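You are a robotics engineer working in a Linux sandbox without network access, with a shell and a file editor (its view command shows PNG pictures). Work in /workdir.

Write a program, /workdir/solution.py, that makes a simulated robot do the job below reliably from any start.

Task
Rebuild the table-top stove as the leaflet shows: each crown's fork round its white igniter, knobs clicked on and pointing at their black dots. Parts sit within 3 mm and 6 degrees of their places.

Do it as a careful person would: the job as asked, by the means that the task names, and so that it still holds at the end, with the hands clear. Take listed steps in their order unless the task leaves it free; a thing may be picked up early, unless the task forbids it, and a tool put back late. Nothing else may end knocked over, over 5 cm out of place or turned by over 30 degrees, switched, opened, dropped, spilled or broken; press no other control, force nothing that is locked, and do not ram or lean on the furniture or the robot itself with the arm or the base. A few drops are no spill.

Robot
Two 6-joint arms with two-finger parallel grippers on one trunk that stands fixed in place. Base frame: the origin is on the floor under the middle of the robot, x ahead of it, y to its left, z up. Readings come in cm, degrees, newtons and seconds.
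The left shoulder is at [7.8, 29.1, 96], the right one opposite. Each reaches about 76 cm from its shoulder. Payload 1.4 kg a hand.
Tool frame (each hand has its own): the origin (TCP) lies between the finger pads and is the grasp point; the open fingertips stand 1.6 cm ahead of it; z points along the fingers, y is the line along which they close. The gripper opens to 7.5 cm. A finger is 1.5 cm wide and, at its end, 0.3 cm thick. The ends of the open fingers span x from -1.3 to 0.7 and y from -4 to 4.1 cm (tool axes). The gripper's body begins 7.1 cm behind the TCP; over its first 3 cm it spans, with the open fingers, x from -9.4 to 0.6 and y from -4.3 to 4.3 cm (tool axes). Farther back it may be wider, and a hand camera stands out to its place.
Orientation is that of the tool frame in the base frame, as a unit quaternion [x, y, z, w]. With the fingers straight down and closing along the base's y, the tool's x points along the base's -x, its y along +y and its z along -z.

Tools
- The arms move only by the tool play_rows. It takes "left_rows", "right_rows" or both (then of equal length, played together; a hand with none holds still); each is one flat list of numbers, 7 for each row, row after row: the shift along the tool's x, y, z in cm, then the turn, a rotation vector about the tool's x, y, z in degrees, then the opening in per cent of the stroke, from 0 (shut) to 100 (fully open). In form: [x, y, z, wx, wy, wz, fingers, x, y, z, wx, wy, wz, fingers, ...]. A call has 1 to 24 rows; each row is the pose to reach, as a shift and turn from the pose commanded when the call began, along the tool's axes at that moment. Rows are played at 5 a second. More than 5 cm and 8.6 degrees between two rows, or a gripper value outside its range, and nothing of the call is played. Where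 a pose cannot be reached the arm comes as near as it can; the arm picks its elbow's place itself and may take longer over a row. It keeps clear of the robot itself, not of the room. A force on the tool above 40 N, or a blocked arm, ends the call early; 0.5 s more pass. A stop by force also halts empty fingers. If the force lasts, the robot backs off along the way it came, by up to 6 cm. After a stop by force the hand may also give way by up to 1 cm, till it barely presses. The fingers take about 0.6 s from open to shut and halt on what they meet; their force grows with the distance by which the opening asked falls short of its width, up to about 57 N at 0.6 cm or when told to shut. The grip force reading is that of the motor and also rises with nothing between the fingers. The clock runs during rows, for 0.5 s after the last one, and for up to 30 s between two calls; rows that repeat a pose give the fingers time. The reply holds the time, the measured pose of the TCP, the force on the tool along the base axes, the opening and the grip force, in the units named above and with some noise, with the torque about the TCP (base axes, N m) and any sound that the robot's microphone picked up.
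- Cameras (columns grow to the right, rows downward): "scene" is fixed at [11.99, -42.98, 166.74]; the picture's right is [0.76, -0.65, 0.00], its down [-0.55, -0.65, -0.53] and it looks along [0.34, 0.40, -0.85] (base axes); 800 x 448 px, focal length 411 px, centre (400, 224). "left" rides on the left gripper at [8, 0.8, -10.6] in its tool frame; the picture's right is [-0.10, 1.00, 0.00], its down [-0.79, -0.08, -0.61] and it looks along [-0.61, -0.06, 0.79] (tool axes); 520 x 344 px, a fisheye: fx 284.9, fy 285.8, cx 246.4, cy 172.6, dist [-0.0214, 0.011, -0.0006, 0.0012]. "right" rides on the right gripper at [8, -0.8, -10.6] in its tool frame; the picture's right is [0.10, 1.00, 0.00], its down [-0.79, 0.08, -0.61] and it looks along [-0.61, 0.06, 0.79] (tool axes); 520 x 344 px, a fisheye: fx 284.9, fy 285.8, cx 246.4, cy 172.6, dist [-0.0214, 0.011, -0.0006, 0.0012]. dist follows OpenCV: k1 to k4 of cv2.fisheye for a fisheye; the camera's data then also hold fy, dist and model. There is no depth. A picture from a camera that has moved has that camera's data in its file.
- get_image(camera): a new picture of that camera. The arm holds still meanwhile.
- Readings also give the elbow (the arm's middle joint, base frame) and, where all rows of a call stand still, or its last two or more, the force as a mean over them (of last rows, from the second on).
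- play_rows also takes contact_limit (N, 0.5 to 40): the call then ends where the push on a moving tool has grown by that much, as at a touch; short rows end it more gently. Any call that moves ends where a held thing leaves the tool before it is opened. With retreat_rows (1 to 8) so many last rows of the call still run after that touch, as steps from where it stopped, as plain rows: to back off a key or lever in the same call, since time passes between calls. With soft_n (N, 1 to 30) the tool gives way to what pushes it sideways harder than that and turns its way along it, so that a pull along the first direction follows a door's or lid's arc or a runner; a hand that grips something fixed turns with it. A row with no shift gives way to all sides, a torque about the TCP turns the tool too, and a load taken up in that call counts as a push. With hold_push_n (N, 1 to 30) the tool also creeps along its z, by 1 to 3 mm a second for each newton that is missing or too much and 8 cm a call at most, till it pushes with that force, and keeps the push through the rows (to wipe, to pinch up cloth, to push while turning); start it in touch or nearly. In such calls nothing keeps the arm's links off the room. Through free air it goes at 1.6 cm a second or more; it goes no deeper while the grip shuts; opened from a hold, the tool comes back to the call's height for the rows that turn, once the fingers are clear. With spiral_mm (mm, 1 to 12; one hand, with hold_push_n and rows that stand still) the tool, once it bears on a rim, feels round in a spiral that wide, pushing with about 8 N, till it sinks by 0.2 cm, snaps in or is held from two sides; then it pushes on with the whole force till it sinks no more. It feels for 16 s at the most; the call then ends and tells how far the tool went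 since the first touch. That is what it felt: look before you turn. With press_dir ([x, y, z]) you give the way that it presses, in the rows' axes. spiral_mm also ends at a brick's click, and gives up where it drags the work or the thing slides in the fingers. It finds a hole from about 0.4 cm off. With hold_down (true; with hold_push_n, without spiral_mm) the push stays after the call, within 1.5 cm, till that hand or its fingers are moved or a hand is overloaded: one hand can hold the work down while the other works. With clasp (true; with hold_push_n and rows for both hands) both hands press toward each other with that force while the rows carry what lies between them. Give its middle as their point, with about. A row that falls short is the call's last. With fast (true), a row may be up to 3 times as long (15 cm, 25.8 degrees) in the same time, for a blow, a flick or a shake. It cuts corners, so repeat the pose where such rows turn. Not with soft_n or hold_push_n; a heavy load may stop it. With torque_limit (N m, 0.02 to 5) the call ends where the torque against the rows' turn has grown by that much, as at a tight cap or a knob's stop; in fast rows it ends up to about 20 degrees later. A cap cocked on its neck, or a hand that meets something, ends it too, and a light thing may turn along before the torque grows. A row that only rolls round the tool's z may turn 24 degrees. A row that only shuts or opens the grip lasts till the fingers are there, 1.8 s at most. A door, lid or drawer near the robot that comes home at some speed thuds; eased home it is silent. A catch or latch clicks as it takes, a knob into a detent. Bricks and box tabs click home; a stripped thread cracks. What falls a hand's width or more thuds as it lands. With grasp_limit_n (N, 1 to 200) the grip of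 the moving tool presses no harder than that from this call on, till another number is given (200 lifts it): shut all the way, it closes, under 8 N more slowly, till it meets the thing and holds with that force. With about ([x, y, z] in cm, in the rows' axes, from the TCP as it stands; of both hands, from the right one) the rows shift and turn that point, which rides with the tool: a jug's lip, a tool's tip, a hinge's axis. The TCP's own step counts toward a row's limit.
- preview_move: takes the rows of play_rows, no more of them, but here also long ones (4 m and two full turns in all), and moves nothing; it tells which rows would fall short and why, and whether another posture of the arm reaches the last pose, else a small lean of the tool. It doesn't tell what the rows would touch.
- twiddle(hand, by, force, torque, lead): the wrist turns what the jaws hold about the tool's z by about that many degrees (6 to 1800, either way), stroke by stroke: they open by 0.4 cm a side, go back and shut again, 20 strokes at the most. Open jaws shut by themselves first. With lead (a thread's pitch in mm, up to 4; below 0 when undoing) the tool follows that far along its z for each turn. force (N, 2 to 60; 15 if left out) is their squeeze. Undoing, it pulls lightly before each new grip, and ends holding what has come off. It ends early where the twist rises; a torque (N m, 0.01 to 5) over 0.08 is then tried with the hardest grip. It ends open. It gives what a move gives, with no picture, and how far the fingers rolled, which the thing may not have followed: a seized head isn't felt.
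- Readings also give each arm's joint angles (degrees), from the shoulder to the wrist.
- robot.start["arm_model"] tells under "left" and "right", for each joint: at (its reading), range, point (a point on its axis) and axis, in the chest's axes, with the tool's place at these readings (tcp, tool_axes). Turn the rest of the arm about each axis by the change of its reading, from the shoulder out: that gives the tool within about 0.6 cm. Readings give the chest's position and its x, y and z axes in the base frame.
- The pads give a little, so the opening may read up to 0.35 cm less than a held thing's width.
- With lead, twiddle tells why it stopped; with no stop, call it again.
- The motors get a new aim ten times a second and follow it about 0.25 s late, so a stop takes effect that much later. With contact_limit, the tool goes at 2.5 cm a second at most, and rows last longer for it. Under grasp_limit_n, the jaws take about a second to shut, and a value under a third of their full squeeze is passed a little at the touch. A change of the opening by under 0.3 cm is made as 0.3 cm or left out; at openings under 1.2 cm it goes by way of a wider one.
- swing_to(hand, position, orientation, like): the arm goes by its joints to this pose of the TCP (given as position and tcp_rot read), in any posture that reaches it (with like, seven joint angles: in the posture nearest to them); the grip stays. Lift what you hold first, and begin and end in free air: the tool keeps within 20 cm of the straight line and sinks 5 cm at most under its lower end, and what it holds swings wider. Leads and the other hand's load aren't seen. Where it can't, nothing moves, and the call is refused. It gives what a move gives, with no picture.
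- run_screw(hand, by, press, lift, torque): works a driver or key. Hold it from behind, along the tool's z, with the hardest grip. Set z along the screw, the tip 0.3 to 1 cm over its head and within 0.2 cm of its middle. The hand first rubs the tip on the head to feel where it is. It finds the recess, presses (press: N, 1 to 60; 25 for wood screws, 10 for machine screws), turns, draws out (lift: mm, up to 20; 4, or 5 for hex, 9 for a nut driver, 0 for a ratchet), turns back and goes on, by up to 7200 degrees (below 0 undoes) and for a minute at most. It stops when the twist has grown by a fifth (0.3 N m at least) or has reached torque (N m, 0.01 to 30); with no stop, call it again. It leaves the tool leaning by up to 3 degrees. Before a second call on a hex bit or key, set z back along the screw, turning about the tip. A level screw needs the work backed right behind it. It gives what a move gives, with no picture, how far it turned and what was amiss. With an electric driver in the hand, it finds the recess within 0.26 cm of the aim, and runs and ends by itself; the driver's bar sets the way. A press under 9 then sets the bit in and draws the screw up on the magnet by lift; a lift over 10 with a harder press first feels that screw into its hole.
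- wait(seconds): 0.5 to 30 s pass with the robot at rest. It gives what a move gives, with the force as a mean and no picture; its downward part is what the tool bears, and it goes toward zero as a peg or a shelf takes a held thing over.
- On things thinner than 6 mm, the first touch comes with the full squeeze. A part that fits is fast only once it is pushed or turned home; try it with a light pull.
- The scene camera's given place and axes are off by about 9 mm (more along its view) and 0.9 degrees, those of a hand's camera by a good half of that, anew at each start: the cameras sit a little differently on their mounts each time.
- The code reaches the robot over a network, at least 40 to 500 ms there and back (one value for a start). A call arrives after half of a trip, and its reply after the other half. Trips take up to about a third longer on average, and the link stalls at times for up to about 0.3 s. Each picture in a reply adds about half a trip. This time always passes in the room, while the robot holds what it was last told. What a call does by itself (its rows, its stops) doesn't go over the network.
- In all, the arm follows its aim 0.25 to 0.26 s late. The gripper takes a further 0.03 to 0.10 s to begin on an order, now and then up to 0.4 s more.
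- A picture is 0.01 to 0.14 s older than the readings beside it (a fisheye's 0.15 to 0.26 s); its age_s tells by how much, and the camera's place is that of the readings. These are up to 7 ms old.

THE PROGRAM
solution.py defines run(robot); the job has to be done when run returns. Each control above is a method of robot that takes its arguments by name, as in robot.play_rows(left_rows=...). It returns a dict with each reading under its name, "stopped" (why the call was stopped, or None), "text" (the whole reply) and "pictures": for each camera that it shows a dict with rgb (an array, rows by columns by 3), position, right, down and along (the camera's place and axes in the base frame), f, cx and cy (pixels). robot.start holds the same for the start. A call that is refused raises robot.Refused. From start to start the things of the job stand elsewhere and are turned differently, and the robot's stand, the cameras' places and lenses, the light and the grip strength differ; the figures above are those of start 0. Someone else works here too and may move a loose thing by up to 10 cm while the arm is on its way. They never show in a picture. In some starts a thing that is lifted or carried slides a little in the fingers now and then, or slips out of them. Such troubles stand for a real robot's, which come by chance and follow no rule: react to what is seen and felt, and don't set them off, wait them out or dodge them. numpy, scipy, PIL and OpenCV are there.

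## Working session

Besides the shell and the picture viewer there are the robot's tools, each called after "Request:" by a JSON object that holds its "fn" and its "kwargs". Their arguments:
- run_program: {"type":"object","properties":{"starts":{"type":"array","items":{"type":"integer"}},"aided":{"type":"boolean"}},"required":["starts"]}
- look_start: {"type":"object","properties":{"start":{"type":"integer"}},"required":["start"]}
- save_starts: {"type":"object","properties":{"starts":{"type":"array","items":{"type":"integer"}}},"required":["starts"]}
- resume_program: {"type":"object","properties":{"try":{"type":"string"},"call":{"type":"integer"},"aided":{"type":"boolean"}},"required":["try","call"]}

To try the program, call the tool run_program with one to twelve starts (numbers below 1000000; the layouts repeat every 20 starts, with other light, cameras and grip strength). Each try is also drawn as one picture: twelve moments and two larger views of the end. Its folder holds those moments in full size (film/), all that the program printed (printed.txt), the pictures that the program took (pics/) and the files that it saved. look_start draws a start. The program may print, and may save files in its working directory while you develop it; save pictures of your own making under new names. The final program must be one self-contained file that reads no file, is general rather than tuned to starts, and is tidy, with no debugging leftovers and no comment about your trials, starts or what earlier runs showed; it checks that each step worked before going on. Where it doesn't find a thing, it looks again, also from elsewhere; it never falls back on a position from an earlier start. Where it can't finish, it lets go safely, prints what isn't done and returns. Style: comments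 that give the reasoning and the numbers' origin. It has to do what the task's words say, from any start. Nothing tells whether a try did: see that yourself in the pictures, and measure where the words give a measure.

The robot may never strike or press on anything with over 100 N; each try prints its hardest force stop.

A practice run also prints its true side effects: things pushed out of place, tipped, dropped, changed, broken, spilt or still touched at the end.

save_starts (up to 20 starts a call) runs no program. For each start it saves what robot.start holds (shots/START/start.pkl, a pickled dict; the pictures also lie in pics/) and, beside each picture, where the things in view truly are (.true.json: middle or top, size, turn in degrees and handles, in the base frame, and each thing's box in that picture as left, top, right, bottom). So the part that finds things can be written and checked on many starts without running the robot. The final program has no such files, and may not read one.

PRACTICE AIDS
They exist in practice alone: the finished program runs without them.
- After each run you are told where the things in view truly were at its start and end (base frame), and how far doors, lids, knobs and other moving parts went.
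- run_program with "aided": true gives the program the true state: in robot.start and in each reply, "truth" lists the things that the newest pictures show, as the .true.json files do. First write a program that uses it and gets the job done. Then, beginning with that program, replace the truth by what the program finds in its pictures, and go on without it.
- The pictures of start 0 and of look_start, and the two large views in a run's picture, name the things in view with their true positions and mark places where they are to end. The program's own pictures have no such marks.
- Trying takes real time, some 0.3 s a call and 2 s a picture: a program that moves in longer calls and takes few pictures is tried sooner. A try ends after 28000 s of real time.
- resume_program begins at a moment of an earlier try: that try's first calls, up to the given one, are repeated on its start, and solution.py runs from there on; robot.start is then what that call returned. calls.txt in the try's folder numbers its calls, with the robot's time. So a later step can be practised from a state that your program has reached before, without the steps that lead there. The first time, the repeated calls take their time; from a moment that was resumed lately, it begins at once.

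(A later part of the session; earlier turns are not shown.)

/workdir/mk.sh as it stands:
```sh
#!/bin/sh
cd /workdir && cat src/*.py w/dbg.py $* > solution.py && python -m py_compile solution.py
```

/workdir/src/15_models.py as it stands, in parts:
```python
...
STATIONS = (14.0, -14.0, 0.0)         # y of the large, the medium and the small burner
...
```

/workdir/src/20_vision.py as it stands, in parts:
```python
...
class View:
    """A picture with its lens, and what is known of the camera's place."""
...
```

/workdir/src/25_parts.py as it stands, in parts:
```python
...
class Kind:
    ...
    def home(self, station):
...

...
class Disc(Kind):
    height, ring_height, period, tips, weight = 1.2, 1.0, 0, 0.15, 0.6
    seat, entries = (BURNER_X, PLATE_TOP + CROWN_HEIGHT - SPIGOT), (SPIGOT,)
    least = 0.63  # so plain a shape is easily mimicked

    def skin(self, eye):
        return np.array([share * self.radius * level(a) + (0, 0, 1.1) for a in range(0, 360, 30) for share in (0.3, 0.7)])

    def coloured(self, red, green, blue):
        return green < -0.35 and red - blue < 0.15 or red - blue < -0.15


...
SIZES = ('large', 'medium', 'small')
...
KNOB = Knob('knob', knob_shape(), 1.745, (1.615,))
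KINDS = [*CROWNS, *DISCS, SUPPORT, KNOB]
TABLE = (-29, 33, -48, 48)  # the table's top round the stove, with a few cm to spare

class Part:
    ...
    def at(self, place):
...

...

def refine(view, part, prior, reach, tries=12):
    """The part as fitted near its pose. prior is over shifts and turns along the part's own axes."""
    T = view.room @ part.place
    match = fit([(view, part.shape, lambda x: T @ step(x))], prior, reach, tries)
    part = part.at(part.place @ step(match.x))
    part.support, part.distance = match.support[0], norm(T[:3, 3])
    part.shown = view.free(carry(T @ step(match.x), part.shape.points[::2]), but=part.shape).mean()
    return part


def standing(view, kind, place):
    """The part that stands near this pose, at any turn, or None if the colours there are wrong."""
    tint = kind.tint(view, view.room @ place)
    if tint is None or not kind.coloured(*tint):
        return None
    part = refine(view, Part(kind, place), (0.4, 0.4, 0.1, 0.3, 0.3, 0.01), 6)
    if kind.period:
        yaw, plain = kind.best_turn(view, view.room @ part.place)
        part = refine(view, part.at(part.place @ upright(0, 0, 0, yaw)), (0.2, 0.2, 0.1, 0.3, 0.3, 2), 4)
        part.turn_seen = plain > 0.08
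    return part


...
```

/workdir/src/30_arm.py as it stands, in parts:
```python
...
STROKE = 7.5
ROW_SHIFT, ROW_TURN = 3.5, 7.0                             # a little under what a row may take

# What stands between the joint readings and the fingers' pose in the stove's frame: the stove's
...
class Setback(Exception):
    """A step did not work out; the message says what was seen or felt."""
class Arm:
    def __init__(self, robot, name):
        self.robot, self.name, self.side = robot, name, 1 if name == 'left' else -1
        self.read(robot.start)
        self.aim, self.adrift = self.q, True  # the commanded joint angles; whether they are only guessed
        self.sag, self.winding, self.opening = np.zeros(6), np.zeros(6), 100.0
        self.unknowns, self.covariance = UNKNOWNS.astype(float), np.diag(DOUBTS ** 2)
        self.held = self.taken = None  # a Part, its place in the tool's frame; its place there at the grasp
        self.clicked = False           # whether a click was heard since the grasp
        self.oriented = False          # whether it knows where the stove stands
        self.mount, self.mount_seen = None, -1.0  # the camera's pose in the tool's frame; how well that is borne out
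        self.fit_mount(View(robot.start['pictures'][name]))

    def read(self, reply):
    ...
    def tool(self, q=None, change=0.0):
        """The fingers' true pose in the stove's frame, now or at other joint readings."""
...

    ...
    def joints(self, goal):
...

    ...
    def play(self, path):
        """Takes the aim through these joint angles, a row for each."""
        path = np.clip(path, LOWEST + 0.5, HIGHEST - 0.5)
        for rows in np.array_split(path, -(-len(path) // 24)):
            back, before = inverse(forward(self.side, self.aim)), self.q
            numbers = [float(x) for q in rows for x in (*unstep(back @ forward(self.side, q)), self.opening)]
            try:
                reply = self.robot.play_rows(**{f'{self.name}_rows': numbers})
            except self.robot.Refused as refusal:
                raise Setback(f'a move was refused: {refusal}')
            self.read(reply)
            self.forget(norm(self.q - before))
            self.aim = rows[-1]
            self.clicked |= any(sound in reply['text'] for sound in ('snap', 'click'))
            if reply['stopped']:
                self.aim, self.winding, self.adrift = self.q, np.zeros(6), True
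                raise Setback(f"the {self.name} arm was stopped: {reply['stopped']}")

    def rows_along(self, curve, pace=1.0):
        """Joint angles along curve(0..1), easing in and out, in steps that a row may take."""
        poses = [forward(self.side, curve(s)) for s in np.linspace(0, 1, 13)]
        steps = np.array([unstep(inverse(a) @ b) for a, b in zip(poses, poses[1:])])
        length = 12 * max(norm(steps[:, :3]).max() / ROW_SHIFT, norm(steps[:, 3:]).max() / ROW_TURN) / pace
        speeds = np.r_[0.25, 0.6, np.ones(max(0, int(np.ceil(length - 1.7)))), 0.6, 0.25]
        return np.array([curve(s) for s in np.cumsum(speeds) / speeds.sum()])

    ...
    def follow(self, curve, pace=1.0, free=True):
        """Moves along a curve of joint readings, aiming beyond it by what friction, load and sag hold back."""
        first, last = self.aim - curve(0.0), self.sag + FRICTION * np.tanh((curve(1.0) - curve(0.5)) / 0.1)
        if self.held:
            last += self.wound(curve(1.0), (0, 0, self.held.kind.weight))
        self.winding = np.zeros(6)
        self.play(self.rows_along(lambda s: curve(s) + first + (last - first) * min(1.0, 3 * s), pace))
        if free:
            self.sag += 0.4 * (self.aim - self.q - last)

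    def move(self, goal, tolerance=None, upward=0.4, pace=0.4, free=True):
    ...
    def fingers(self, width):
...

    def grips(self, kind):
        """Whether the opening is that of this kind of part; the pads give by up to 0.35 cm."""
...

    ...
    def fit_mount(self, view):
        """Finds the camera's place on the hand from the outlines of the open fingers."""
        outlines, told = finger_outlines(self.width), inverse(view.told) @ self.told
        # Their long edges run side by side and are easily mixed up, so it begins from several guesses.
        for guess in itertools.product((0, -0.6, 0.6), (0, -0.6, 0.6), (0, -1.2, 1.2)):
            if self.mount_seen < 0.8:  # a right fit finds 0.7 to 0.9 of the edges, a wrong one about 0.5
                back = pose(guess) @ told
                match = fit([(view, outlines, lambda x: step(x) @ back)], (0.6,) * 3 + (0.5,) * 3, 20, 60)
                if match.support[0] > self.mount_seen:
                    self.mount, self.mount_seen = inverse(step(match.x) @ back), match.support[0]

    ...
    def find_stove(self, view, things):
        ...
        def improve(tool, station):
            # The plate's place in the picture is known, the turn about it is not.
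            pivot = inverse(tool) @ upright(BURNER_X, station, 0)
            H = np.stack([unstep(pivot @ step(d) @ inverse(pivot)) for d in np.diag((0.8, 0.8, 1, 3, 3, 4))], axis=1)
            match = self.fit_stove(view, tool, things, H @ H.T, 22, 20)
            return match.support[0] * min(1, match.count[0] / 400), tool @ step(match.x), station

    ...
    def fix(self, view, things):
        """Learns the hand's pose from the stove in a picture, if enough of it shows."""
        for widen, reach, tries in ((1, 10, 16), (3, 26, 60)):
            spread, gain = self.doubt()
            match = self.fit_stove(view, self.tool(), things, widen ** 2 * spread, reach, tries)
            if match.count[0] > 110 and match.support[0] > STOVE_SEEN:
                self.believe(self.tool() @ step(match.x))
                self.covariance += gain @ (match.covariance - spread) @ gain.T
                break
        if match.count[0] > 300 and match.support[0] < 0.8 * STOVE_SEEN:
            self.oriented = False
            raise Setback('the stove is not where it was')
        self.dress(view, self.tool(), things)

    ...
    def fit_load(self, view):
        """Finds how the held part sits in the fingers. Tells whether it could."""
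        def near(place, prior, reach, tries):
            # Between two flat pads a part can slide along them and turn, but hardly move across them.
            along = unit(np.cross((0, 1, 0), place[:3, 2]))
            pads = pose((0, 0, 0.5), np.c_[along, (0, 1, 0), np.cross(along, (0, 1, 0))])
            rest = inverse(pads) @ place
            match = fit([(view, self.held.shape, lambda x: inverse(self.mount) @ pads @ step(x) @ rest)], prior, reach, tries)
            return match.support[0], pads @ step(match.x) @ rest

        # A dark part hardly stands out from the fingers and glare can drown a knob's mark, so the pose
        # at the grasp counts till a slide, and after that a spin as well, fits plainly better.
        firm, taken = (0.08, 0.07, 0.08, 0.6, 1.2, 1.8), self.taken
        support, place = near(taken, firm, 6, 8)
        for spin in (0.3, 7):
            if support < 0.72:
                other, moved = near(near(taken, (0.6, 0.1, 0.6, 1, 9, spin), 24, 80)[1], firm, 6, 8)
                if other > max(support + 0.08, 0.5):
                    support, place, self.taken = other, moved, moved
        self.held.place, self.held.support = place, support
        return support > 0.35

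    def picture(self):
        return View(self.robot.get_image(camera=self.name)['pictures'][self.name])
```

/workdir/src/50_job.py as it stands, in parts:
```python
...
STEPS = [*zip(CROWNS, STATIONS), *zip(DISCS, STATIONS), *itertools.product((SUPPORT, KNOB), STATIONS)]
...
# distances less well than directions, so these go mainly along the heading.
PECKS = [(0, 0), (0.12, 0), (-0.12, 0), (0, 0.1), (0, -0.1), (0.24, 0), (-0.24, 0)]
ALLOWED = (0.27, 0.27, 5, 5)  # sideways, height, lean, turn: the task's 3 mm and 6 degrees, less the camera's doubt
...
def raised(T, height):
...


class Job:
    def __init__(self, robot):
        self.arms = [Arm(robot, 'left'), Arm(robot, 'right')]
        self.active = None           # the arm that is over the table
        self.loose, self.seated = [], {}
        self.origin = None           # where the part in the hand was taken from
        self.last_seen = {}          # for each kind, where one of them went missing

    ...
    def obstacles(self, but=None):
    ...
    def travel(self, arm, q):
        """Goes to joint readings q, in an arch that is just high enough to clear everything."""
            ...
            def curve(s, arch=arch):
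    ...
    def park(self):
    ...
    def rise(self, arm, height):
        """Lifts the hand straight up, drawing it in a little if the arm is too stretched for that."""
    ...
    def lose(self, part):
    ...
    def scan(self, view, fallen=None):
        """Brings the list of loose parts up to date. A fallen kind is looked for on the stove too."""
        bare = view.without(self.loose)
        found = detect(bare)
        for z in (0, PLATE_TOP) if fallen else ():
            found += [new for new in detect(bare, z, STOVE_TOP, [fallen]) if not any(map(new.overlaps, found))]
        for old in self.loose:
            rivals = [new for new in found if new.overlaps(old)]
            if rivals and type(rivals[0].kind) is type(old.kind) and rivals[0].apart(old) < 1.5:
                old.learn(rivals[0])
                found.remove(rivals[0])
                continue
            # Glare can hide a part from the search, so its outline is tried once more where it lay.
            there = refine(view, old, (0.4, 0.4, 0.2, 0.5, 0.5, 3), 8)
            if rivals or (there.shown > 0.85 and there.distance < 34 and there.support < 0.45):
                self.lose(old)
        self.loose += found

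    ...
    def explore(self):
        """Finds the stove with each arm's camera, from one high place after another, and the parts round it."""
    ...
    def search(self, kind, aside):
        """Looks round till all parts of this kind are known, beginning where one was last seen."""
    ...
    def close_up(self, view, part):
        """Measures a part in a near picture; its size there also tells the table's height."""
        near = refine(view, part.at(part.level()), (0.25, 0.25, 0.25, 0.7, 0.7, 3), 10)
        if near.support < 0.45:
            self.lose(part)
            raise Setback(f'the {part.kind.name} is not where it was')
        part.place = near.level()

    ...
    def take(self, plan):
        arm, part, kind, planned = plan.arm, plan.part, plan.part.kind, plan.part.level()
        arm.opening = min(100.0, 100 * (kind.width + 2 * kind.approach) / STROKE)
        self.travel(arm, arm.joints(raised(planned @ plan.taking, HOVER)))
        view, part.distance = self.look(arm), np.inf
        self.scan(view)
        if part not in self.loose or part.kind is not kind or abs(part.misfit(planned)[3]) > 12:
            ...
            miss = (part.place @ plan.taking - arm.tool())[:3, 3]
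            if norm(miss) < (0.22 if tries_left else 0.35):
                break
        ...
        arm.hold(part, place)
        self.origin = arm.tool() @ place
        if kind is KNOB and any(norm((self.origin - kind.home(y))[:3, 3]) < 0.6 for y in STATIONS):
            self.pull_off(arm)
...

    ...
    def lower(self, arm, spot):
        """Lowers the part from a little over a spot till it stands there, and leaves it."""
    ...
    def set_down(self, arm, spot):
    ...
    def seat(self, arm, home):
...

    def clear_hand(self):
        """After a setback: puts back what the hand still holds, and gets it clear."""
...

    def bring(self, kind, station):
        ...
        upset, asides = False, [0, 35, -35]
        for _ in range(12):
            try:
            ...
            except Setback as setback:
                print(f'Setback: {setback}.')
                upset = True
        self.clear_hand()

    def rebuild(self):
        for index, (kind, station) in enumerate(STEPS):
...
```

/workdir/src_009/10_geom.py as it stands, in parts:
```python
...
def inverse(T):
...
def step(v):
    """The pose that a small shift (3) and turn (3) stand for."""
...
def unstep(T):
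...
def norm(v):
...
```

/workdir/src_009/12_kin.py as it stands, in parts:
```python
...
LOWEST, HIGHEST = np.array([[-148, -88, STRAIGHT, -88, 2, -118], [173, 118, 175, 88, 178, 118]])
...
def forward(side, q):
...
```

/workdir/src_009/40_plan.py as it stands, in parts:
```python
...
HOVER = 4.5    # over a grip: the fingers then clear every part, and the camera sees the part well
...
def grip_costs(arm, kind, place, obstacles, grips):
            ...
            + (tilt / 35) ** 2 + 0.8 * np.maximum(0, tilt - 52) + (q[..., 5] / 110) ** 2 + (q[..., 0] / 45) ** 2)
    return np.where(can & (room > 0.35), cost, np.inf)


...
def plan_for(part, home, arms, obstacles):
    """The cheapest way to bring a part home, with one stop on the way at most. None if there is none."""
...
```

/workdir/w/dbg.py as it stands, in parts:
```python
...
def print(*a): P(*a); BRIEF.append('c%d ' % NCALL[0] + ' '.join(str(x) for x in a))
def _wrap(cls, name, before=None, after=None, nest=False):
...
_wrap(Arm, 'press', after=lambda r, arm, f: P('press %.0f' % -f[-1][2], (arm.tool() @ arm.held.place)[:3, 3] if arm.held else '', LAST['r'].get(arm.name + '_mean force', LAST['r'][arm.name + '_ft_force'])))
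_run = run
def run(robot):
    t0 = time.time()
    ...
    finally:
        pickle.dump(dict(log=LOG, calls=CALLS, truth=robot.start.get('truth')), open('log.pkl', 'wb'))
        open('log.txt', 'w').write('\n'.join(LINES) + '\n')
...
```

```bash
cd /workdir && python - <<'EOF'
def sub(p,old,new,n=1):
    s=open(p).read(); assert s.count(old)>=1,(p,old); open(p,'w').write(s.replace(old,new) if n==0 else s.replace(old,new,n))
A='src/30_arm.py'
sub(A,'''ROW_SHIFT, ROW_TURN = 3.5, 7.0                             # a little under what a row may take
''','''ROW_SHIFT, ROW_TURN = 3.5, 7.0                             # well under what a row may take
BLOCKED = np.array([3, 3, 3, 6, 6, 6])                     # degrees of lag, twice the most in free air
''')
sub(A,'''        """Takes the aim through these joint angles, a row for each."""
        path = np.clip(path, LOWEST + 0.5, HIGHEST - 0.5)
        for rows in np.array_split(path, -(-len(path) // 24)):
''','''        """Takes the aim through these joint angles, with rows in between where a step is too long."""
        aims = [self.aim]
        for q in np.clip(path, LOWEST + 0.5, HIGHEST - 0.5):
            aims += list(np.linspace(aims[-1], q, 2 + int(self.rows_between(aims[-1], q) / 1.15))[1:])
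        for rows in np.array_split(aims[1:], -(-len(aims[1:]) // 24)):
''')
sub(A,'''    def rows_along(self, curve, pace=1.0):
        """Joint angles along curve(0..1), easing in and out, in steps that a row may take."""
        poses = [forward(self.side, curve(s)) for s in np.linspace(0, 1, 13)]
        steps = np.array([unstep(inverse(a) @ b) for a, b in zip(poses, poses[1:])])
        length = 12 * max(norm(steps[:, :3]).max() / ROW_SHIFT, norm(steps[:, 3:]).max() / ROW_TURN) / pace
''','''    def rows_between(self, a, b):
        change = unstep(inverse(forward(self.side, a)) @ forward(self.side, b))
        return max(norm(change[:3]) / ROW_SHIFT, norm(change[3:]) / ROW_TURN)

    def rows_along(self, curve, pace=1.0):
        """Joint angles along curve(0..1), easing in and out, in steps that a row may take."""
        length = 12 * max(self.rows_between(curve(k / 12), curve((k + 1) / 12)) for k in range(12)) / pace
''')
sub(A,'''        if free:
            self.sag += 0.4 * (self.aim - self.q - last)
''','''        lag = self.aim - self.q - last
        if (np.abs(lag) > BLOCKED).any():
            self.play([self.q + self.sag])
            raise Setback(f'something holds the {self.name} arm back')
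        if free:
            self.sag = np.clip(self.sag + 0.4 * np.clip(lag, -1, 1), -1.2, 1.2)
''')
sub(A,'''        firm, taken = (0.08, 0.07, 0.08, 0.6, 1.2, 1.8), self.taken
''','''        # A part slides by its weight, downwards; along the line of sight the picture tells little.
        firm, taken = (0.06, 0.07, 0.08, 0.6, 1.2, 1.8), self.taken
''')
sub(A,"(0.6, 0.1, 0.6, 1, 9, spin), 24, 80)","(0.15, 0.1, 0.5, 1, 8, spin), 24, 80)")
sub(A,'''        return View(self.robot.get_image(camera=self.name)['pictures'][self.name])''',
'''        """A picture is a quarter of a second old when it comes, so the arm has to have come to rest before."""
        self.robot.wait(seconds=0.5)
        reply = self.robot.get_image(camera=self.name)
        self.read(reply)
        return View(reply['pictures'][self.name])''')
sub(A,'''        self.oriented = False          # whether it knows where the stove stands
''','''        self.oriented = False          # whether it knows where the stove stands
        self.mishaps = []              # the tool's poses at setbacks
''')
P='src/40_plan.py'
sub(P,'''    return np.where(can & (room > 0.35), cost, np.inf)
''','''    for mishap in arm.mishaps:  # what went wrong once is better tried another way
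        alike = (tools[..., :3, :3] * mishap[:3, :3]).sum((-1, -2)) > 1 + 2 * np.cos(np.radians(12))
        cost += 2.5 * (alike & (norm(tools[..., :2, 3] - mishap[:2, 3]) < 3))
    return np.where(can & (room > 0.35), cost, np.inf)
''')
K='src/25_parts.py'
sub(K,"height, ring_height, period, tips, weight = 1.2, 1.0, 0, 0.15, 0.6","height, ring_height, period, tips, weight = 1.2, 1.0, 0, 0.22, 0.6")
sub(K,'''def refine(view, part, prior, reach, tries=12):''','''def refine(view, part, prior, reach, tries=40):''')
sub(K,"(0.4, 0.4, 0.1, 0.3, 0.3, 0.01), 6)","(0.4, 0.4, 0.1, 0.3, 0.3, 0.01), 6, 16)")
sub(K,"(0.2, 0.2, 0.1, 0.3, 0.3, 2), 4)","(0.2, 0.2, 0.1, 0.3, 0.3, 2), 4, 12)")
sub(K,'''TABLE = (-29''','''PART_SEEN = 0.38  # share of a part's edges: a right fit finds 0.46 or more, one on bare wood 0.35 at most
TABLE = (-29''')
J='src/50_job.py'
sub(J,"there.support < 0.45","there.support < PART_SEEN")
sub(J,"if near.support < 0.45:","if near.support < PART_SEEN:")
sub(J,"(0.24, 0), (-0.24, 0)]","(0.24, 0), (-0.24, 0), (0.36, 0), (-0.36, 0)]")
sub(J,"(0.22 if tries_left else 0.35)","(0.22 if tries_left else 0.45)")
sub(J,'''                print(f'Setback: {setback}.')
                upset = True
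''','''                print(f'Setback: {setback}.')
                upset = True
                if self.active:
                    self.active.mishaps.append(self.active.tool())
''')
sub(J,"for _ in range(12):","for _ in range(16):")
D='w/dbg.py'
sub(D,"_run = run\n","""def _pic(r, arm):
    d = unstep(inverse(forward(arm.side, LAST['q0'])) @ forward(arm.side, arm.q)); LAST.setdefault('creep', []).append(d)
_wrap(Arm, 'picture', before=lambda arm: LAST.update(q0=arm.q), after=_pic)
_run = run
""")
sub(D,"calls=CALLS,","calls=CALLS, creep=LAST.get('creep'),")
EOF
./mk.sh && grep -n "def settle" -A16 src/20_vision.py | head -20
```

```text
145:def settle(J, offsets, weights, pull, x, starts, widths):
146-    """Soft matching of samples to candidates, from several starts at once, each narrowed at its own rate."""
147-    d = starts - x
148-    for width in widths:
149-        miss = offsets - (d @ J.T)[..., None]
150-        near = weights * np.exp(-0.5 * (miss / width[:, None, None]) ** 2)
151-        total = near.sum(-1) + 0.25
152-        noise = 3 * np.maximum(width[:, None], 1.0) ** 2  # neighbouring samples err together
153-        H = (J.T * (near.sum(-1) / total / noise)[:, None]) @ J + pull
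154-        g = ((near * offsets).sum(-1) / total / noise) @ J - pull @ x
155-        d = np.linalg.solve(H, g[..., None])[..., 0]
156-    score = np.log(total / 0.25).sum(1) - 0.5 * (((x + d) @ pull) * (x + d)).sum(1)
157-    best = score.argmax()
158-    return x + d[best], H[best], near[best].max(-1), score[best]
159-
160-
161-def fit(terms, prior, reach=8, tries=12):
```

```bash
cd /workdir && python - <<'EOF'
def sub(p,old,new,n=1):
    s=open(p).read(); assert s.count(old)>=1,(p,old); open(p,'w').write(s.replace(old,new) if n==0 else s.replace(old,new,n))
A='src/30_arm.py'; J='src/50_job.py'
sub(A,'''        lag = self.aim - self.q - last
        if (np.abs(lag) > BLOCKED).any():
            self.play([self.q + self.sag])
            raise Setback(f'something holds the {self.name} arm back')
        if free:
            self.sag = np.clip(self.sag + 0.4 * np.clip(lag, -1, 1), -1.2, 1.2)
''','''        if free:
            lag = self.aim - self.q - last
            if (np.abs(lag) > BLOCKED).any():
                self.play([self.q + self.sag])
                raise Setback(f'something holds the {self.name} arm back')
            self.sag = np.clip(self.sag + 0.4 * np.clip(lag, -1, 1), -1.2, 1.2)
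''')
sub(A,"((1, 10, 16), (3, 26, 60))","((1, 10, 24), (3, 30, 100))")
sub(A,"H @ H.T, 22, 20)","H @ H.T, 22, 32)")
sub(A,"(0.5,) * 3, 20, 60)","(0.5,) * 3, 20, 90)")
s=open(J).read()
old=s[s.index("    def clear_hand(self):"):]
new='''    def clear_hand(self, setback):
        """After a setback: puts back what the hand still holds, and gets it clear."""
        print(f'Setback: {setback}.')
        arm = self.active
        if arm:
            arm.mishaps.append(arm.tool())
        for patient in (True, True, False) if arm else ():  # what is held fast has to be let go where it is
            try:
                if patient and arm.held and arm.grips(arm.held.kind):
                    if norm((arm.tool() - self.origin)[:3, 3]) > 1:
                        self.rise(arm, 2)
                        self.travel(arm, arm.joints(raised(self.origin, HOVER)))
                    self.lower(arm, self.origin @ arm.held.place)
                else:
                    if arm.held:
                        self.lose(arm.held.at(arm.tool() @ arm.held.place))
                    arm.held = None
                    arm.fingers(max(arm.width + 1.0, 2.0))
                    self.rise(arm, 2)
                return
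            except Setback as further:
                print(f'Setback: {further}.')

    def bring(self, kind, station):
        """Brings a part of this kind home, by way of other places and over setbacks."""
        asides = [0, 35, -35]
        for _ in range(16):
            try:
                if not all(arm.oriented for arm in self.arms):
                    self.explore()
                self.search(kind, asides[0])
                plans = [plan_for(part, kind.home(station), self.arms, self.obstacles(part))
                         for part in self.loose if part.kind is kind]
                plan = min(filter(None, plans), key=lambda plan: plan.cost, default=None)
                if not plan:
                    asides.pop(0)
                    if not asides:
                        return
                    continue
                self.take(plan)
                if plan.final:
                    self.seated[kind, station] = self.seat(plan.arm, plan.target)
                    return
                self.set_down(plan.arm, plan.target)
            except Setback as setback:
                self.clear_hand(setback)

    def rebuild(self):
        for index, (kind, station) in enumerate(STEPS):
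            # A burner is built from the bottom up, so nothing goes over a part that is missing.
            if kind is KNOB or all(step in self.seated for step in STEPS[:index] if step[1] == station):
                self.bring(kind, station)
        for _ in range(3):
            try:
                self.park()
            except Setback as setback:
                self.clear_hand(setback)


def run(robot):
    job = Job(robot)
    job.rebuild()
    for kind, station in STEPS:
        if (kind, station) not in job.seated:
            print(f'Not done: the {kind.name} of the {SIZES[STATIONS.index(station)]} burner.')
'''
open(J,'w').write(s.replace(old,new))
sub(J,"self.origin = None           # where the part in the hand was taken from","self.origin = None           # the tool's pose when it took the part that it holds")
sub(J,'''        self.origin = arm.tool() @ place
        if kind is KNOB and any(norm((self.origin - kind.home(y))[:3, 3]) < 0.6 for y in STATIONS):''','''        self.origin = arm.tool()
        if kind is KNOB and any(norm((part.place - kind.home(y))[:3, 3]) < 0.6 for y in STATIONS):''')
EOF
./mk.sh; cd w; head -30 t21.py; echo; head -30 t22.py; ls t2*.py
```

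```text
from ov import *
for r in ('009_start0','009_start11','009_start2','009_start7'):
    run,L,pics=load(r); log=L['log']; out=[]
    for a,e in zip(log,log[1:]):
        if a['held'] and not e['held'] and 'seat' in e['ctx']:
            k=KINDS[a['held'][0]]; y=(a['tool']@a['held'][1])[1,3]; st=min(STATIONS,key=lambda s:abs(s-y))
            home=k.home(st); yaw=yaw_of(a['tool']@a['held'][1])
            v=View(picture(pics[e['n']-1])); v.room=e['room']; hand=inverse(e['mount'])
            v.blockers=[(hand_shape(e['width']),hand),(STOVE,v.room),(LEAFLET,v.room)]+[(copy.copy(KINDS[j].shape),v.room@p) for j,p in e['things']]
            p=Job.sitting(None,v,Part(k,home))
            out.append('%s %.2f %s'%(k.name[:9],p.support,np.round(p.misfit(home),1)))
    print(r); print('\n'.join('  '+' | '.join(out[i:i+3]) for i in range(0,len(out),3)))

from ov import *
run,L,pics=load('009_start0'); E={h:[e for e in L['log'] if e['hand']==h][0] for h in ('left','right')}
for sx,sy in ((55,-12),(60,0),(66,9)):
    G=np.array([(x,y,-3.5) for x in range(-24,24,2) for y in range(-42,43,2)],float); cnt=np.zeros(len(G),int); tl=[]
    for h,side in (('left',1),('right',-1)):
        arm=Arm.__new__(Arm); arm.side=side; arm.unknowns=UNKNOWNS.astype(float); arm.unknowns[:2]=sx,sy; arm.mount=E[h]['mount']; arm.width=7.5; arm.held=None
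        v=View(picture(pics[E[h]['n']-1]))
        for x,y in SIGHTS:
            y*=side; heading=bearing((x,y)-carry(inverse(upright(*arm.unknowns[:4])),turret(side))[:2])
            for tilt in range(5,55,5):
                goal=pose((x,y,-STOVE_HEIGHT),leaning(heading,tilt))@pose((0,0,-17))
                if arm.reaches(goal) and Obstacles([]).round_hand(goal,STROKE)>2.5:
                    arm.dress(v,goal,[]); tl.append((tilt,len(v.visible_edges(STOVE,v.room)[0])))
                    ok=np.ones(len(G),bool)
                    for d in ((2,0,0),(-2,0,0),(0,2,0),(0,-2,0)): ok&=v.free(carry(v.room,G+d))
                    cnt+=ok&(norm(carry(v.room,G))<42); break
            else: tl.append(None)
    print(sx,sy,tl); C=cnt.reshape(24,-1)
    for row in C[::-2]: print(''.join(str(c) if c else '.' for c in row[::-1]))
t2.py
t20.py
t21.py
t22.py
t23.py
t24.py
t25.py
```

Request:
{"fn": "run_program", "kwargs": {"starts": [1,4,6,9,12,13,14,15,16,17,18,19], "aided": true}}

```text
start 1: the program ran to its end; ended at 3 s after 3 calls; force stops 0; side effects: none; picture: runs/014_start1/film.png
truly, at the start (base frame, cm): table-top stove middle [59.4, -7.3, 77.4], turned -89.0 degrees; large burner crown middle [42.5, 4.7, 74.8], turned -159.0 degrees; large burner disc middle [50.6, -34.6, 74.6], turned -106.0 degrees; pan support middle [68.2, 23.4, 76.1], turned 81.0 degrees; small burner crown middle [41.3, -13.0, 74.8], turned -21.0 degrees; small burner disc middle [59.2, -39.7, 74.6], turned -156.0 degrees; pan support middle [78.6, -38.4, 76.1], turned 13.0 degrees; medium burner crown middle [41.9, -4.9, 74.8], turned 89.0 degrees; medium burner disc middle [42.0, -35.7, 74.6], turned -15.0 degrees; pan support middle [47.3, 30.1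, 76.1], turned 18.0 degrees; red stove knob middle [42.1, 14.9, 75.2], turned 57.0 degrees; red stove knob middle [41.1, -21.3, 75.2], turned -104.0 degrees; red stove knob middle [39.7, -28.4, 75.2], turned 61.0 degrees
truly, at the end (base frame, cm): table-top stove middle [59.4, -7.3, 77.4], turned -89.0 degrees; large burner crown middle [42.5, 4.7, 74.8], turned -159.0 degrees; large burner disc middle [50.6, -34.6, 74.6], turned -106.0 degrees; pan support middle [68.2, 23.4, 76.1], turned 81.0 degrees; small burner crown middle [41.3, -13.0, 74.8], turned -21.0 degrees; small burner disc middle [59.2, -39.7, 74.6], turned -156.0 degrees; pan support middle [78.6, -38.4, 76.1], turned 13.0 degrees; medium burner crown middle [41.9, -4.9, 74.8], turned 89.0 degrees; medium burner disc middle [42.0, -35.7, 74.6], turned -15.0 degrees; pan support middle [47.3, 30.1, 76.1], turned 18.0 degrees; red stove knob middle [42.1, 14.9, 75.2], turned 57.0 degrees; red stove knob middle [41.1, -21.3, 75.2], turned -104.0 degrees; red stove knob middle [39.7, -28.4, 75.2], turned 61.0 degrees
c3 Traceback (most recent call last):
  File "solution.py", 
calls 3 pics 1 robot time 2.9 real 4

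start 4: the program ran to its end; ended at 3 s after 3 calls; force stops 0; side effects: none; picture: runs/014_start4/film.png
truly, at the start (base frame, cm): table-top stove middle [55.8, 0.1, 77.4], turned -90.0 degrees; large burner crown middle [38.3, 9.5, 74.8], turned -167.0 degrees; large burner disc middle [46.1, -28.2, 74.6], turned 109.0 degrees; pan support middle [70.4, 32.9, 76.1], turned 97.0 degrees; small burner crown middle [39.3, -9.0, 74.8], turned -143.0 degrees; small burner disc middle [54.4, -35.6, 74.6], turned 166.0 degrees; pan support middle [72.4, -35.0, 76.1], turned -35.0 degrees; medium burner crown middle [38.7, 1.0, 74.8], turned 91.0 degrees; medium burner disc middle [40.3, -38.5, 74.6], turned 156.0 degrees; pan support middle [41.3, 35.6, 76.1], turned -155.0 degrees; red stove knob middle [40.5, 23.0, 75.2], turned 34.0 degrees; red stove knob middle [35.7, -16.7, 75.2], turned -101.0 degrees; red stove knob middle [36.6, -30.3, 75.2], turned 143.0 degrees
truly, at the end (base frame, cm): table-top stove middle [55.8, 0.1, 77.4], turned -90.0 degrees; large burner crown middle [38.3, 9.5, 74.8], turned -167.0 degrees; large burner disc middle [46.1, -28.2, 74.6], turned 109.0 degrees; pan support middle [70.4, 32.9, 76.1], turned 97.0 degrees; small burner crown middle [39.3, -9.0, 74.8], turned -143.0 degrees; small burner disc middle [54.4, -35.6, 74.6], turned 166.0 degrees; pan support middle [72.4, -35.0, 76.1], turned -35.0 degrees; medium burner crown middle [38.7, 1.0, 74.8], turned 91.0 degrees; medium burner disc middle [40.3, -38.5, 74.6], turned 156.0 degrees; pan support middle [41.3, 35.6, 76.1], turned -155.0 degrees; red stove knob middle [40.5, 23.0, 75.2], turned 34.0 degrees; red stove knob middle [35.7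, -16.7, 75.2], turned -101.0 degrees; red stove knob middle [36.6, -30.3, 75.2], turned 143.0 degrees
c3 Traceback (most recent call last):
  File "solution.py", 
calls 3 pics 1 robot time 2.4 real 4

start 6: the program ran to its end; ended at 3 s after 3 calls; force stops 0; side effects: none; picture: runs/014_start6/film.png
truly, at the start (base frame, cm): table-top stove middle [56.3, -0.7, 77.4], turned -91.0 degrees; large burner crown middle [39.3, 8.0, 74.8], turned 156.0 degrees; large burner disc middle [52.7, -31.7, 74.6], turned -58.0 degrees; pan support middle [66.4, 32.4, 76.1], turned -89.0 degrees; small burner crown middle [33.3, -7.5, 74.8], turned 150.0 degrees; small burner disc middle [35.3, -32.2, 74.6], turned 123.0 degrees; pan support middle [69.6, -33.0, 76.1], turned 37.0 degrees; medium burner crown middle [37.8, -0.7, 74.8], turned 90.0 degrees; medium burner disc middle [42.7, -37.6, 74.6], turned -102.0 degrees; pan support middle [45.5, 34.5, 76.1], turned -177.0 degrees; red stove knob middle [37.7, 19.0, 75.2], turned 77.0 degrees; red stove knob middle [41.6, -6.4, 75.2], turned 179.0 degrees; red stove knob middle [35.1, -25.1, 75.2], turned 163.0 degrees
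truly, at the end (base frame, cm): table-top stove middle [56.3, -0.7, 77.4], turned -91.0 degrees; large burner crown middle [39.3, 8.0, 74.8], turned 156.0 degrees; large burner disc middle [52.7, -31.7, 74.6], turned -58.0 degrees; pan support middle [66.4, 32.4, 76.1], turned -89.0 degrees; small burner crown middle [33.3, -7.5, 74.8], turned 150.0 degrees; small burner disc middle [35.3, -32.2, 74.6], turned 123.0 degrees; pan support middle [69.6, -33.0, 76.1], turned 37.0 degrees; medium burner crown middle [37.8, -0.7, 74.8], turned 90.0 degrees; medium burner disc middle [42.7, -37.6, 74.6], turned -102.0 degrees; pan support middle [45.5, 34.5, 76.1], turned -177.0 degrees; red stove knob middle [37.7, 19.0, 75.2], turned 77.0 degrees; red stove knob middle [41.6, -6.4, 75.2], turned 179.0 degrees; red stove knob middle [35.1, -25.1, 75.2], turned 163.0 degrees
c3 Traceback (most recent call last):
  File "solution.py", 
calls 3 pics 1 robot time 2.4 real 4

start 9: the program ran to its end; ended at 2 s after 3 calls; force stops 0; side effects: none; picture: runs/014_start9/film.png
truly, at the start (base frame, cm): table-top stove middle [66.1, -12.0, 77.4], turned -91.0 degrees; large burner crown middle [47.2, -1.1, 74.8], turned -155.0 degrees; large burner disc middle [55.0, -41.5, 74.6], turned -66.0 degrees; pan support middle [71.1, 22.5, 76.1], turned -103.0 degrees; small burner crown middle [49.7, -21.7, 74.8], turned 139.0 degrees; small burner disc middle [56.2, -49.8, 74.6], turned 8.0 degrees; pan support middle [72.4, -44.5, 76.1], turned -21.0 degrees; medium burner crown middle [47.9, -11.2, 74.8], turned 178.0 degrees; medium burner disc middle [42.3, -47.3, 74.6], turned 69.0 degrees; pan support middle [51.8, 20.1, 76.1], turned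 -51.0 degrees; red stove knob middle [49.1, 7.4, 75.2], turned -51.0 degrees; red stove knob middle [42.2, -29.3, 75.2], turned 75.0 degrees; red stove knob middle [49.1, -33.4, 75.2], turned -47.0 degrees
truly, at the end (base frame, cm): table-top stove middle [66.1, -12.0, 77.4], turned -91.0 degrees; large burner crown middle [47.2, -1.1, 74.8], turned -155.0 degrees; large burner disc middle [55.0, -41.5, 74.6], turned -66.0 degrees; pan support middle [71.1, 22.5, 76.1], turned -103.0 degrees; small burner crown middle [49.7, -21.7, 74.8], turned 139.0 degrees; small burner disc middle [56.2, -49.8, 74.6], turned 8.0 degrees; pan support middle [72.4, -44.5, 76.1], turned -21.0 degrees; medium burner crown middle [47.9, -11.2, 74.8], turned 178.0 degrees; medium burner disc middle [42.3, -47.3, 74.6], turned 69.0 degrees; pan support middle [51.8, 20.1, 76.1], turned -51.0 degrees; red stove knob middle [49.1, 7.4, 75.2], turned -51.0 degrees; red stove knob middle [42.2, -29.3, 75.2], turned 75.0 degrees; red stove knob middle [49.1, -33.4, 75.2], turned -47.0 degrees
c3 Traceback (most recent call last):
  File "solution.py", 
calls 3 pics 1 robot time 2.2 real 4

start 12: the program ran to its end; ended at 3 s after 3 calls; force stops 0; side effects: none; picture: runs/014_start12/film.png
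truly, at the start (base frame, cm): table-top stove middle [65.0, 4.0, 77.4], turned -90.0 degrees; large burner crown middle [46.6, 15.0, 74.8], turned -25.0 degrees; large burner disc middle [47.6, -25.5, 74.6], turned -8.0 degrees; pan support middle [70.6, 36.0, 76.1], turned 142.0 degrees; small burner crown middle [49.0, -2.7, 74.8], turned -41.0 degrees; small burner disc middle [42.5, -33.7, 74.6], turned 23.0 degrees; pan support middle [70.4, -28.0, 76.1], turned -44.0 degrees; medium burner crown middle [48.6, 5.5, 74.8], turned 97.0 degrees; medium burner disc middle [50.8, -37.7, 74.6], turned 79.0 degrees; pan support middle [51.7, 36.6, 76.1], turned 126.0 degrees; red stove knob middle [48.8, 23.6, 75.2], turned 43.0 degrees; red stove knob middle [49.6, -10.6, 75.2], turned -121.0 degrees; red stove knob middle [45.7, -17.8, 75.2], turned -43.0 degrees
truly, at the end (base frame, cm): table-top stove middle [65.0, 4.0, 77.4], turned -90.0 degrees; large burner crown middle [46.6, 15.0, 74.8], turned -25.0 degrees; large burner disc middle [47.6, -25.5, 74.6], turned -8.0 degrees; pan support middle [70.6, 36.0, 76.1], turned 142.0 degrees; small burner crown middle [49.0, -2.7, 74.8], turned -41.0 degrees; small burner disc middle [42.5, -33.7, 74.6], turned 23.0 degrees; pan support middle [70.4, -28.0, 76.1], turned -44.0 degrees; medium burner crown middle [48.6, 5.5, 74.8], turned 97.0 degrees; medium burner disc middle [50.8, -37.7, 74.6], turned 79.0 degrees; pan support middle [51.7, 36.6, 76.1], turned 126.0 degrees; red stove knob middle [48.8, 23.6, 75.2], turned 43.0 degrees; red stove knob middle [49.6, -10.6, 75.2], turned -121.0 degrees; red stove knob middle [45.7, -17.8, 75.2], turned -43.0 degrees
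c3 Traceback (most recent call last):
  File "solution.py", 
calls 3 pics 1 robot time 2.7 real 4

start 13: the program ran to its end; ended at 4 s after 3 calls; force stops 0; side effects: none; picture: runs/014_start13/film.png
truly, at the start (base frame, cm): table-top stove middle [56.1, 9.5, 77.4], turned -89.0 degrees; large burner crown middle [37.6, 17.5, 74.8], turned 95.0 degrees; large burner disc middle [59.6, -21.2, 74.6], turned -91.0 degrees; pan support middle [65.8, 44.5, 76.1], turned 178.0 degrees; small burner crown middle [36.7, 1.0, 74.8], turned -30.0 degrees; small burner disc middle [41.2, -26.8, 74.6], turned 142.0 degrees; pan support middle [77.7, -27.8, 76.1], turned 152.0 degrees; medium burner crown middle [38.9, 9.1, 74.8], turned -147.0 degrees; medium burner disc middle [36.0, -19.7, 74.6], turned -95.0 degrees; pan support middle [43.1, 42.4, 76.1], turned -118.0 degrees; red stove knob middle [38.6, 29.3, 75.2], turned -83.0 degrees; red stove knob middle [36.7, -6.1, 75.2], turned -110.0 degrees; red stove knob middle [48.0, -19.9, 75.2], turned -63.0 degrees
truly, at the end (base frame, cm): table-top stove middle [56.1, 9.5, 77.4], turned -89.0 degrees; large burner crown middle [37.6, 17.5, 74.8], turned 95.0 degrees; large burner disc middle [59.6, -21.2, 74.6], turned -91.0 degrees; pan support middle [65.8, 44.5, 76.1], turned 178.0 degrees; small burner crown middle [36.7, 1.0, 74.8], turned -30.0 degrees; small burner disc middle [41.2, -26.8, 74.6], turned 142.0 degrees; pan support middle [77.7, -27.8, 76.1], turned 152.0 degrees; medium burner crown middle [38.9, 9.1, 74.8], turned -147.0 degrees; medium burner disc middle [36.0, -19.7, 74.6], turned -95.0 degrees; pan support middle [43.1, 42.4, 76.1], turned -118.0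 degrees; red stove knob middle [38.6, 29.3, 75.2], turned -83.0 degrees; red stove knob middle [36.7, -6.1, 75.2], turned -110.0 degrees; red stove knob middle [48.0, -19.9, 75.2], turned -63.0 degrees
c3 Traceback (most recent call last):
  File "solution.py", 
calls 3 pics 1 robot time 2.8 real 5

start 14: the program ran to its end; ended at 3 s after 3 calls; force stops 0; side effects: none; picture: runs/014_start14/film.png
truly, at the start (base frame, cm): table-top stove middle [59.4, 4.9, 77.4], turned -91.0 degrees; large burner crown middle [42.1, 13.7, 74.8], turned 114.0 degrees; large burner disc middle [57.3, -33.0, 74.6], turned -126.0 degrees; pan support middle [72.6, 36.7, 76.1], turned -23.0 degrees; small burner crown middle [43.0, -3.2, 74.8], turned -32.0 degrees; small burner disc middle [47.0, -27.4, 74.6], turned 114.0 degrees; pan support middle [72.6, -29.8, 76.1], turned 101.0 degrees; medium burner crown middle [40.5, 4.9, 74.8], turned 99.0 degrees; medium burner disc middle [39.1, -28.0, 74.6], turned -119.0 degrees; pan support middle [51.3, 35.8, 76.1], turned -169.0 degrees; red stove knob middle [43.2, 24.4, 75.2], turned -75.0 degrees; red stove knob middle [42.0, -11.0, 75.2], turned -113.0 degrees; red stove knob middle [41.4, -19.2, 75.2], turned -33.0 degrees
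truly, at the end (base frame, cm): table-top stove middle [59.4, 4.9, 77.4], turned -91.0 degrees; large burner crown middle [42.1, 13.7, 74.8], turned 114.0 degrees; large burner disc middle [57.3, -33.0, 74.6], turned -126.0 degrees; pan support middle [72.6, 36.7, 76.1], turned -23.0 degrees; small burner crown middle [43.0, -3.2, 74.8], turned -32.0 degrees; small burner disc middle [47.0, -27.4, 74.6], turned 114.0 degrees; pan support middle [72.6, -29.8, 76.1], turned 101.0 degrees; medium burner crown middle [40.5, 4.9, 74.8], turned 99.0 degrees; medium burner disc middle [39.1, -28.0, 74.6], turned -119.0 degrees; pan support middle [51.3, 35.8, 76.1], turned -169.0 degrees; red stove knob middle [43.2, 24.4, 75.2], turned -75.0 degrees; red stove knob middle [42.0, -11.0, 75.2], turned -113.0 degrees; red stove knob middle [41.4, -19.2, 75.2], turned -33.0 degrees
c3 Traceback (most recent call last):
  File "solution.py", 
calls 3 pics 1 robot time 2.8 real 5

start 15: the program ran to its end; ended at 4 s after 3 calls; force stops 0; side effects: none; picture: runs/014_start15/film.png
truly, at the start (base frame, cm): table-top stove middle [60.0, -6.0, 77.4], turned -90.0 degrees; large burner crown middle [43.8, 5.2, 74.8], turned 167.0 degrees; large burner disc middle [51.9, -32.5, 74.6], turned -78.0 degrees; pan support middle [78.0, 25.3, 76.1], turned -79.0 degrees; small burner crown middle [44.5, -14.4, 74.8], turned -70.0 degrees; small burner disc middle [50.0, -43.0, 74.6], turned 108.0 degrees; pan support middle [64.9, -39.6, 76.1], turned -21.0 degrees; medium burner crown middle [40.7, -4.1, 74.8], turned 74.0 degrees; medium burner disc middle [42.5, -35.3, 74.6], turned 3.0 degrees; pan support middle [46.9, 30.8, 76.1], turned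 -120.0 degrees; red stove knob middle [41.5, 17.5, 75.2], turned -152.0 degrees; red stove knob middle [42.0, -21.0, 75.2], turned -110.0 degrees; red stove knob middle [43.5, -27.5, 75.2], turned -40.0 degrees
truly, at the end (base frame, cm): table-top stove middle [60.0, -6.0, 77.4], turned -90.0 degrees; large burner crown middle [43.8, 5.2, 74.8], turned 167.0 degrees; large burner disc middle [51.9, -32.5, 74.6], turned -78.0 degrees; pan support middle [78.0, 25.3, 76.1], turned -79.0 degrees; small burner crown middle [44.5, -14.4, 74.8], turned -70.0 degrees; small burner disc middle [50.0, -43.0, 74.6], turned 108.0 degrees; pan support middle [64.9, -39.6, 76.1], turned -21.0 degrees; medium burner crown middle [40.7, -4.1, 74.8], turned 74.0 degrees; medium burner disc middle [42.5, -35.3, 74.6], turned 3.0 degrees; pan support middle [46.9, 30.8, 76.1], turned -120.0 degrees; red stove knob middle [41.5, 17.5, 75.2], turned -152.0 degrees; red stove knob middle [42.0, -21.0, 75.2], turned -110.0 degrees; red stove knob middle [43.5, -27.5, 75.2], turned -40.0 degrees
c3 Traceback (most recent call last):
  File "solution.py", 
calls 3 pics 1 robot time 2.8 real 4

start 16: the program ran to its end; ended at 3 s after 3 calls; force stops 0; side effects: none; picture: runs/014_start16/film.png
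truly, at the start (base frame, cm): table-top stove middle [56.5, -8.5, 77.4], turned -91.0 degrees; large burner crown middle [35.7, 2.3, 74.8], turned -163.0 degrees; large burner disc middle [35.2, -40.6, 74.6], turned -116.0 degrees; pan support middle [62.2, 25.4, 76.1], turned -86.0 degrees; small burner crown middle [35.7, -15.8, 74.8], turned -46.0 degrees; small burner disc middle [46.2, -43.2, 74.6], turned 44.0 degrees; pan support middle [67.2, -40.9, 76.1], turned 43.0 degrees; medium burner crown middle [34.7, -5.7, 74.8], turned 92.0 degrees; medium burner disc middle [47.0, -35.8, 74.6], turned 177.0 degrees; pan support middle [43.4, 27.1, 76.1], turned -128.0 degrees; red stove knob middle [40.4, 12.5, 75.2], turned 150.0 degrees; red stove knob middle [41.1, -28.6, 75.2], turned -69.0 degrees; red stove knob middle [31.9, -31.1, 75.2], turned 148.0 degrees
truly, at the end (base frame, cm): table-top stove middle [56.5, -8.5, 77.4], turned -91.0 degrees; large burner crown middle [35.7, 2.3, 74.8], turned -163.0 degrees; large burner disc middle [35.2, -40.6, 74.6], turned -116.0 degrees; pan support middle [62.2, 25.4, 76.1], turned -86.0 degrees; small burner crown middle [35.7, -15.8, 74.8], turned -46.0 degrees; small burner disc middle [46.2, -43.2, 74.6], turned 44.0 degrees; pan support middle [67.2, -40.9, 76.1], turned 43.0 degrees; medium burner crown middle [34.7, -5.7, 74.8], turned 92.0 degrees; medium burner disc middle [47.0, -35.8, 74.6], turned 177.0 degrees; pan support middle [43.4, 27.1, 76.1], turned -128.0 degrees; red stove knob middle [40.4, 12.5, 75.2], turned 150.0 degrees; red stove knob middle [41.1, -28.6, 75.2], turned -69.0 degrees; red stove knob middle [31.9, -31.1, 75.2], turned 148.0 degrees
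c3 Traceback (most recent call last):
  File "solution.py", 
calls 3 pics 1 robot time 2.5 real 4

start 17: the program ran to its end; ended at 2 s after 3 calls; force stops 0; side effects: none; picture: runs/014_start17/film.png
truly, at the start (base frame, cm): table-top stove middle [55.4, 8.1, 77.4], turned -87.0 degrees; large burner crown middle [37.3, 18.2, 74.8], turned -157.0 degrees; large burner disc middle [63.5, -22.4, 74.6], turned 149.0 degrees; pan support middle [62.7, 41.4, 76.1], turned -71.0 degrees; small burner crown middle [38.3, 1.9, 74.8], turned 2.0 degrees; small burner disc middle [33.2, -24.9, 74.6], turned -138.0 degrees; pan support middle [78.9, -24.4, 76.1], turned 130.0 degrees; medium burner crown middle [38.2, 8.9, 74.8], turned 84.0 degrees; medium burner disc middle [48.7, -22.4, 74.6], turned 73.0 degrees; pan support middle [41.3, 40.1, 76.1], turned -59.0 degrees; red stove knob middle [34.3, 27.0, 75.2], turned 71.0 degrees; red stove knob middle [36.0, -5.6, 75.2], turned -112.0 degrees; red stove knob middle [36.0, -12.8, 75.2], turned -53.0 degrees
truly, at the end (base frame, cm): table-top stove middle [55.4, 8.1, 77.4], turned -87.0 degrees; large burner crown middle [37.3, 18.2, 74.8], turned -157.0 degrees; large burner disc middle [63.5, -22.4, 74.6], turned 149.0 degrees; pan support middle [62.7, 41.4, 76.1], turned -71.0 degrees; small burner crown middle [38.3, 1.9, 74.8], turned 2.0 degrees; small burner disc middle [33.2, -24.9, 74.6], turned -138.0 degrees; pan support middle [78.9, -24.4, 76.1], turned 130.0 degrees; medium burner crown middle [38.2, 8.9, 74.8], turned 84.0 degrees; medium burner disc middle [48.7, -22.4, 74.6], turned 73.0 degrees; pan support middle [41.3, 40.1, 76.1], turned -59.0 degrees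; red stove knob middle [34.3, 27.0, 75.2], turned 71.0 degrees; red stove knob middle [36.0, -5.6, 75.2], turned -112.0 degrees; red stove knob middle [36.0, -12.8, 75.2], turned -53.0 degrees
c3 Traceback (most recent call last):
  File "solution.py", 
calls 3 pics 1 robot time 2.2 real 4

start 18: the program ran to its end; ended at 3 s after 3 calls; force stops 0; side effects: none; picture: runs/014_start18/film.png
truly, at the start (base frame, cm): table-top stove middle [59.9, -12.2, 77.4], turned -92.0 degrees; large burner crown middle [41.8, -1.5, 74.8], turned -163.0 degrees; large burner disc middle [45.7, -38.7, 74.6], turned -1.0 degrees; pan support middle [65.1, 22.0, 76.1], turned -29.0 degrees; small burner crown middle [42.9, -19.0, 74.8], turned -26.0 degrees; small burner disc middle [43.1, -46.4, 74.6], turned 64.0 degrees; pan support middle [74.3, -46.1, 76.1], turned 71.0 degrees; medium burner crown middle [43.0, -11.6, 74.8], turned 95.0 degrees; medium burner disc middle [52.9, -47.5, 74.6], turned -169.0 degrees; pan support middle [48.2, 23.2, 76.1], turned 169.0 degrees; red stove knob middle [41.7, 10.2, 75.2], turned 64.0 degrees; red stove knob middle [40.5, -27.4, 75.2], turned -105.0 degrees; red stove knob middle [38.4, -34.6, 75.2], turned 3.0 degrees
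truly, at the end (base frame, cm): table-top stove middle [59.9, -12.2, 77.4], turned -92.0 degrees; large burner crown middle [41.8, -1.5, 74.8], turned -163.0 degrees; large burner disc middle [45.7, -38.7, 74.6], turned -1.0 degrees; pan support middle [65.1, 22.0, 76.1], turned -29.0 degrees; small burner crown middle [42.9, -19.0, 74.8], turned -26.0 degrees; small burner disc middle [43.1, -46.4, 74.6], turned 64.0 degrees; pan support middle [74.3, -46.1, 76.1], turned 71.0 degrees; medium burner crown middle [43.0, -11.6, 74.8], turned 95.0 degrees; medium burner disc middle [52.9, -47.5, 74.6], turned -169.0 degrees; pan support middle [48.2, 23.2, 76.1], turned 169.0 degrees; red stove knob middle [41.7, 10.2, 75.2], turned 64.0 degrees; red stove knob middle [40.5, -27.4, 75.2], turned -105.0 degrees; red stove knob middle [38.4, -34.6, 75.2], turned 3.0 degrees
c3 Traceback (most recent call last):
  File "solution.py", 
calls 3 pics 1 robot time 2.4 real 4

start 19: the program ran to its end; ended at 2 s after 3 calls; force stops 0; side effects: none; picture: runs/014_start19/film.png
truly, at the start (base frame, cm): table-top stove middle [60.0, 2.8, 77.4], turned -92.0 degrees; large burner crown middle [42.6, 13.6, 74.8], turned -160.0 degrees; large burner disc middle [47.2, -24.0, 74.6], turned -91.0 degrees; pan support middle [73.9, 35.1, 76.1], turned -143.0 degrees; small burner crown middle [40.6, -3.8, 74.8], turned -128.0 degrees; small burner disc middle [58.4, -25.8, 74.6], turned 122.0 degrees; pan support middle [73.5, -30.2, 76.1], turned -41.0 degrees; medium burner crown middle [40.2, 4.8, 74.8], turned 80.0 degrees; medium burner disc middle [43.4, -33.6, 74.6], turned -92.0 degrees; pan support middle [53.5, 35.6, 76.1], turned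 -85.0 degrees; red stove knob middle [44.3, 22.5, 75.2], turned -12.0 degrees; red stove knob middle [40.9, -12.3, 75.2], turned -139.0 degrees; red stove knob middle [39.5, -25.6, 75.2], turned -93.0 degrees
truly, at the end (base frame, cm): table-top stove middle [60.0, 2.8, 77.4], turned -92.0 degrees; large burner crown middle [42.6, 13.6, 74.8], turned -160.0 degrees; large burner disc middle [47.2, -24.0, 74.6], turned -91.0 degrees; pan support middle [73.9, 35.1, 76.1], turned -143.0 degrees; small burner crown middle [40.6, -3.8, 74.8], turned -128.0 degrees; small burner disc middle [58.4, -25.8, 74.6], turned 122.0 degrees; pan support middle [73.5, -30.2, 76.1], turned -41.0 degrees; medium burner crown middle [40.2, 4.8, 74.8], turned 80.0 degrees; medium burner disc middle [43.4, -33.6, 74.6], turned -92.0 degrees; pan support middle [53.5, 35.6, 76.1], turned -85.0 degrees; red stove knob middle [44.3, 22.5, 75.2], turned -12.0 degrees; red stove knob middle [40.9, -12.3, 75.2], turned -139.0 degrees; red stove knob middle [39.5, -25.6, 75.2], turned -93.0 degrees
c3 Traceback (most recent call last):
  File "solution.py", 
calls 3 pics 1 robot time 2.2 real 4
```

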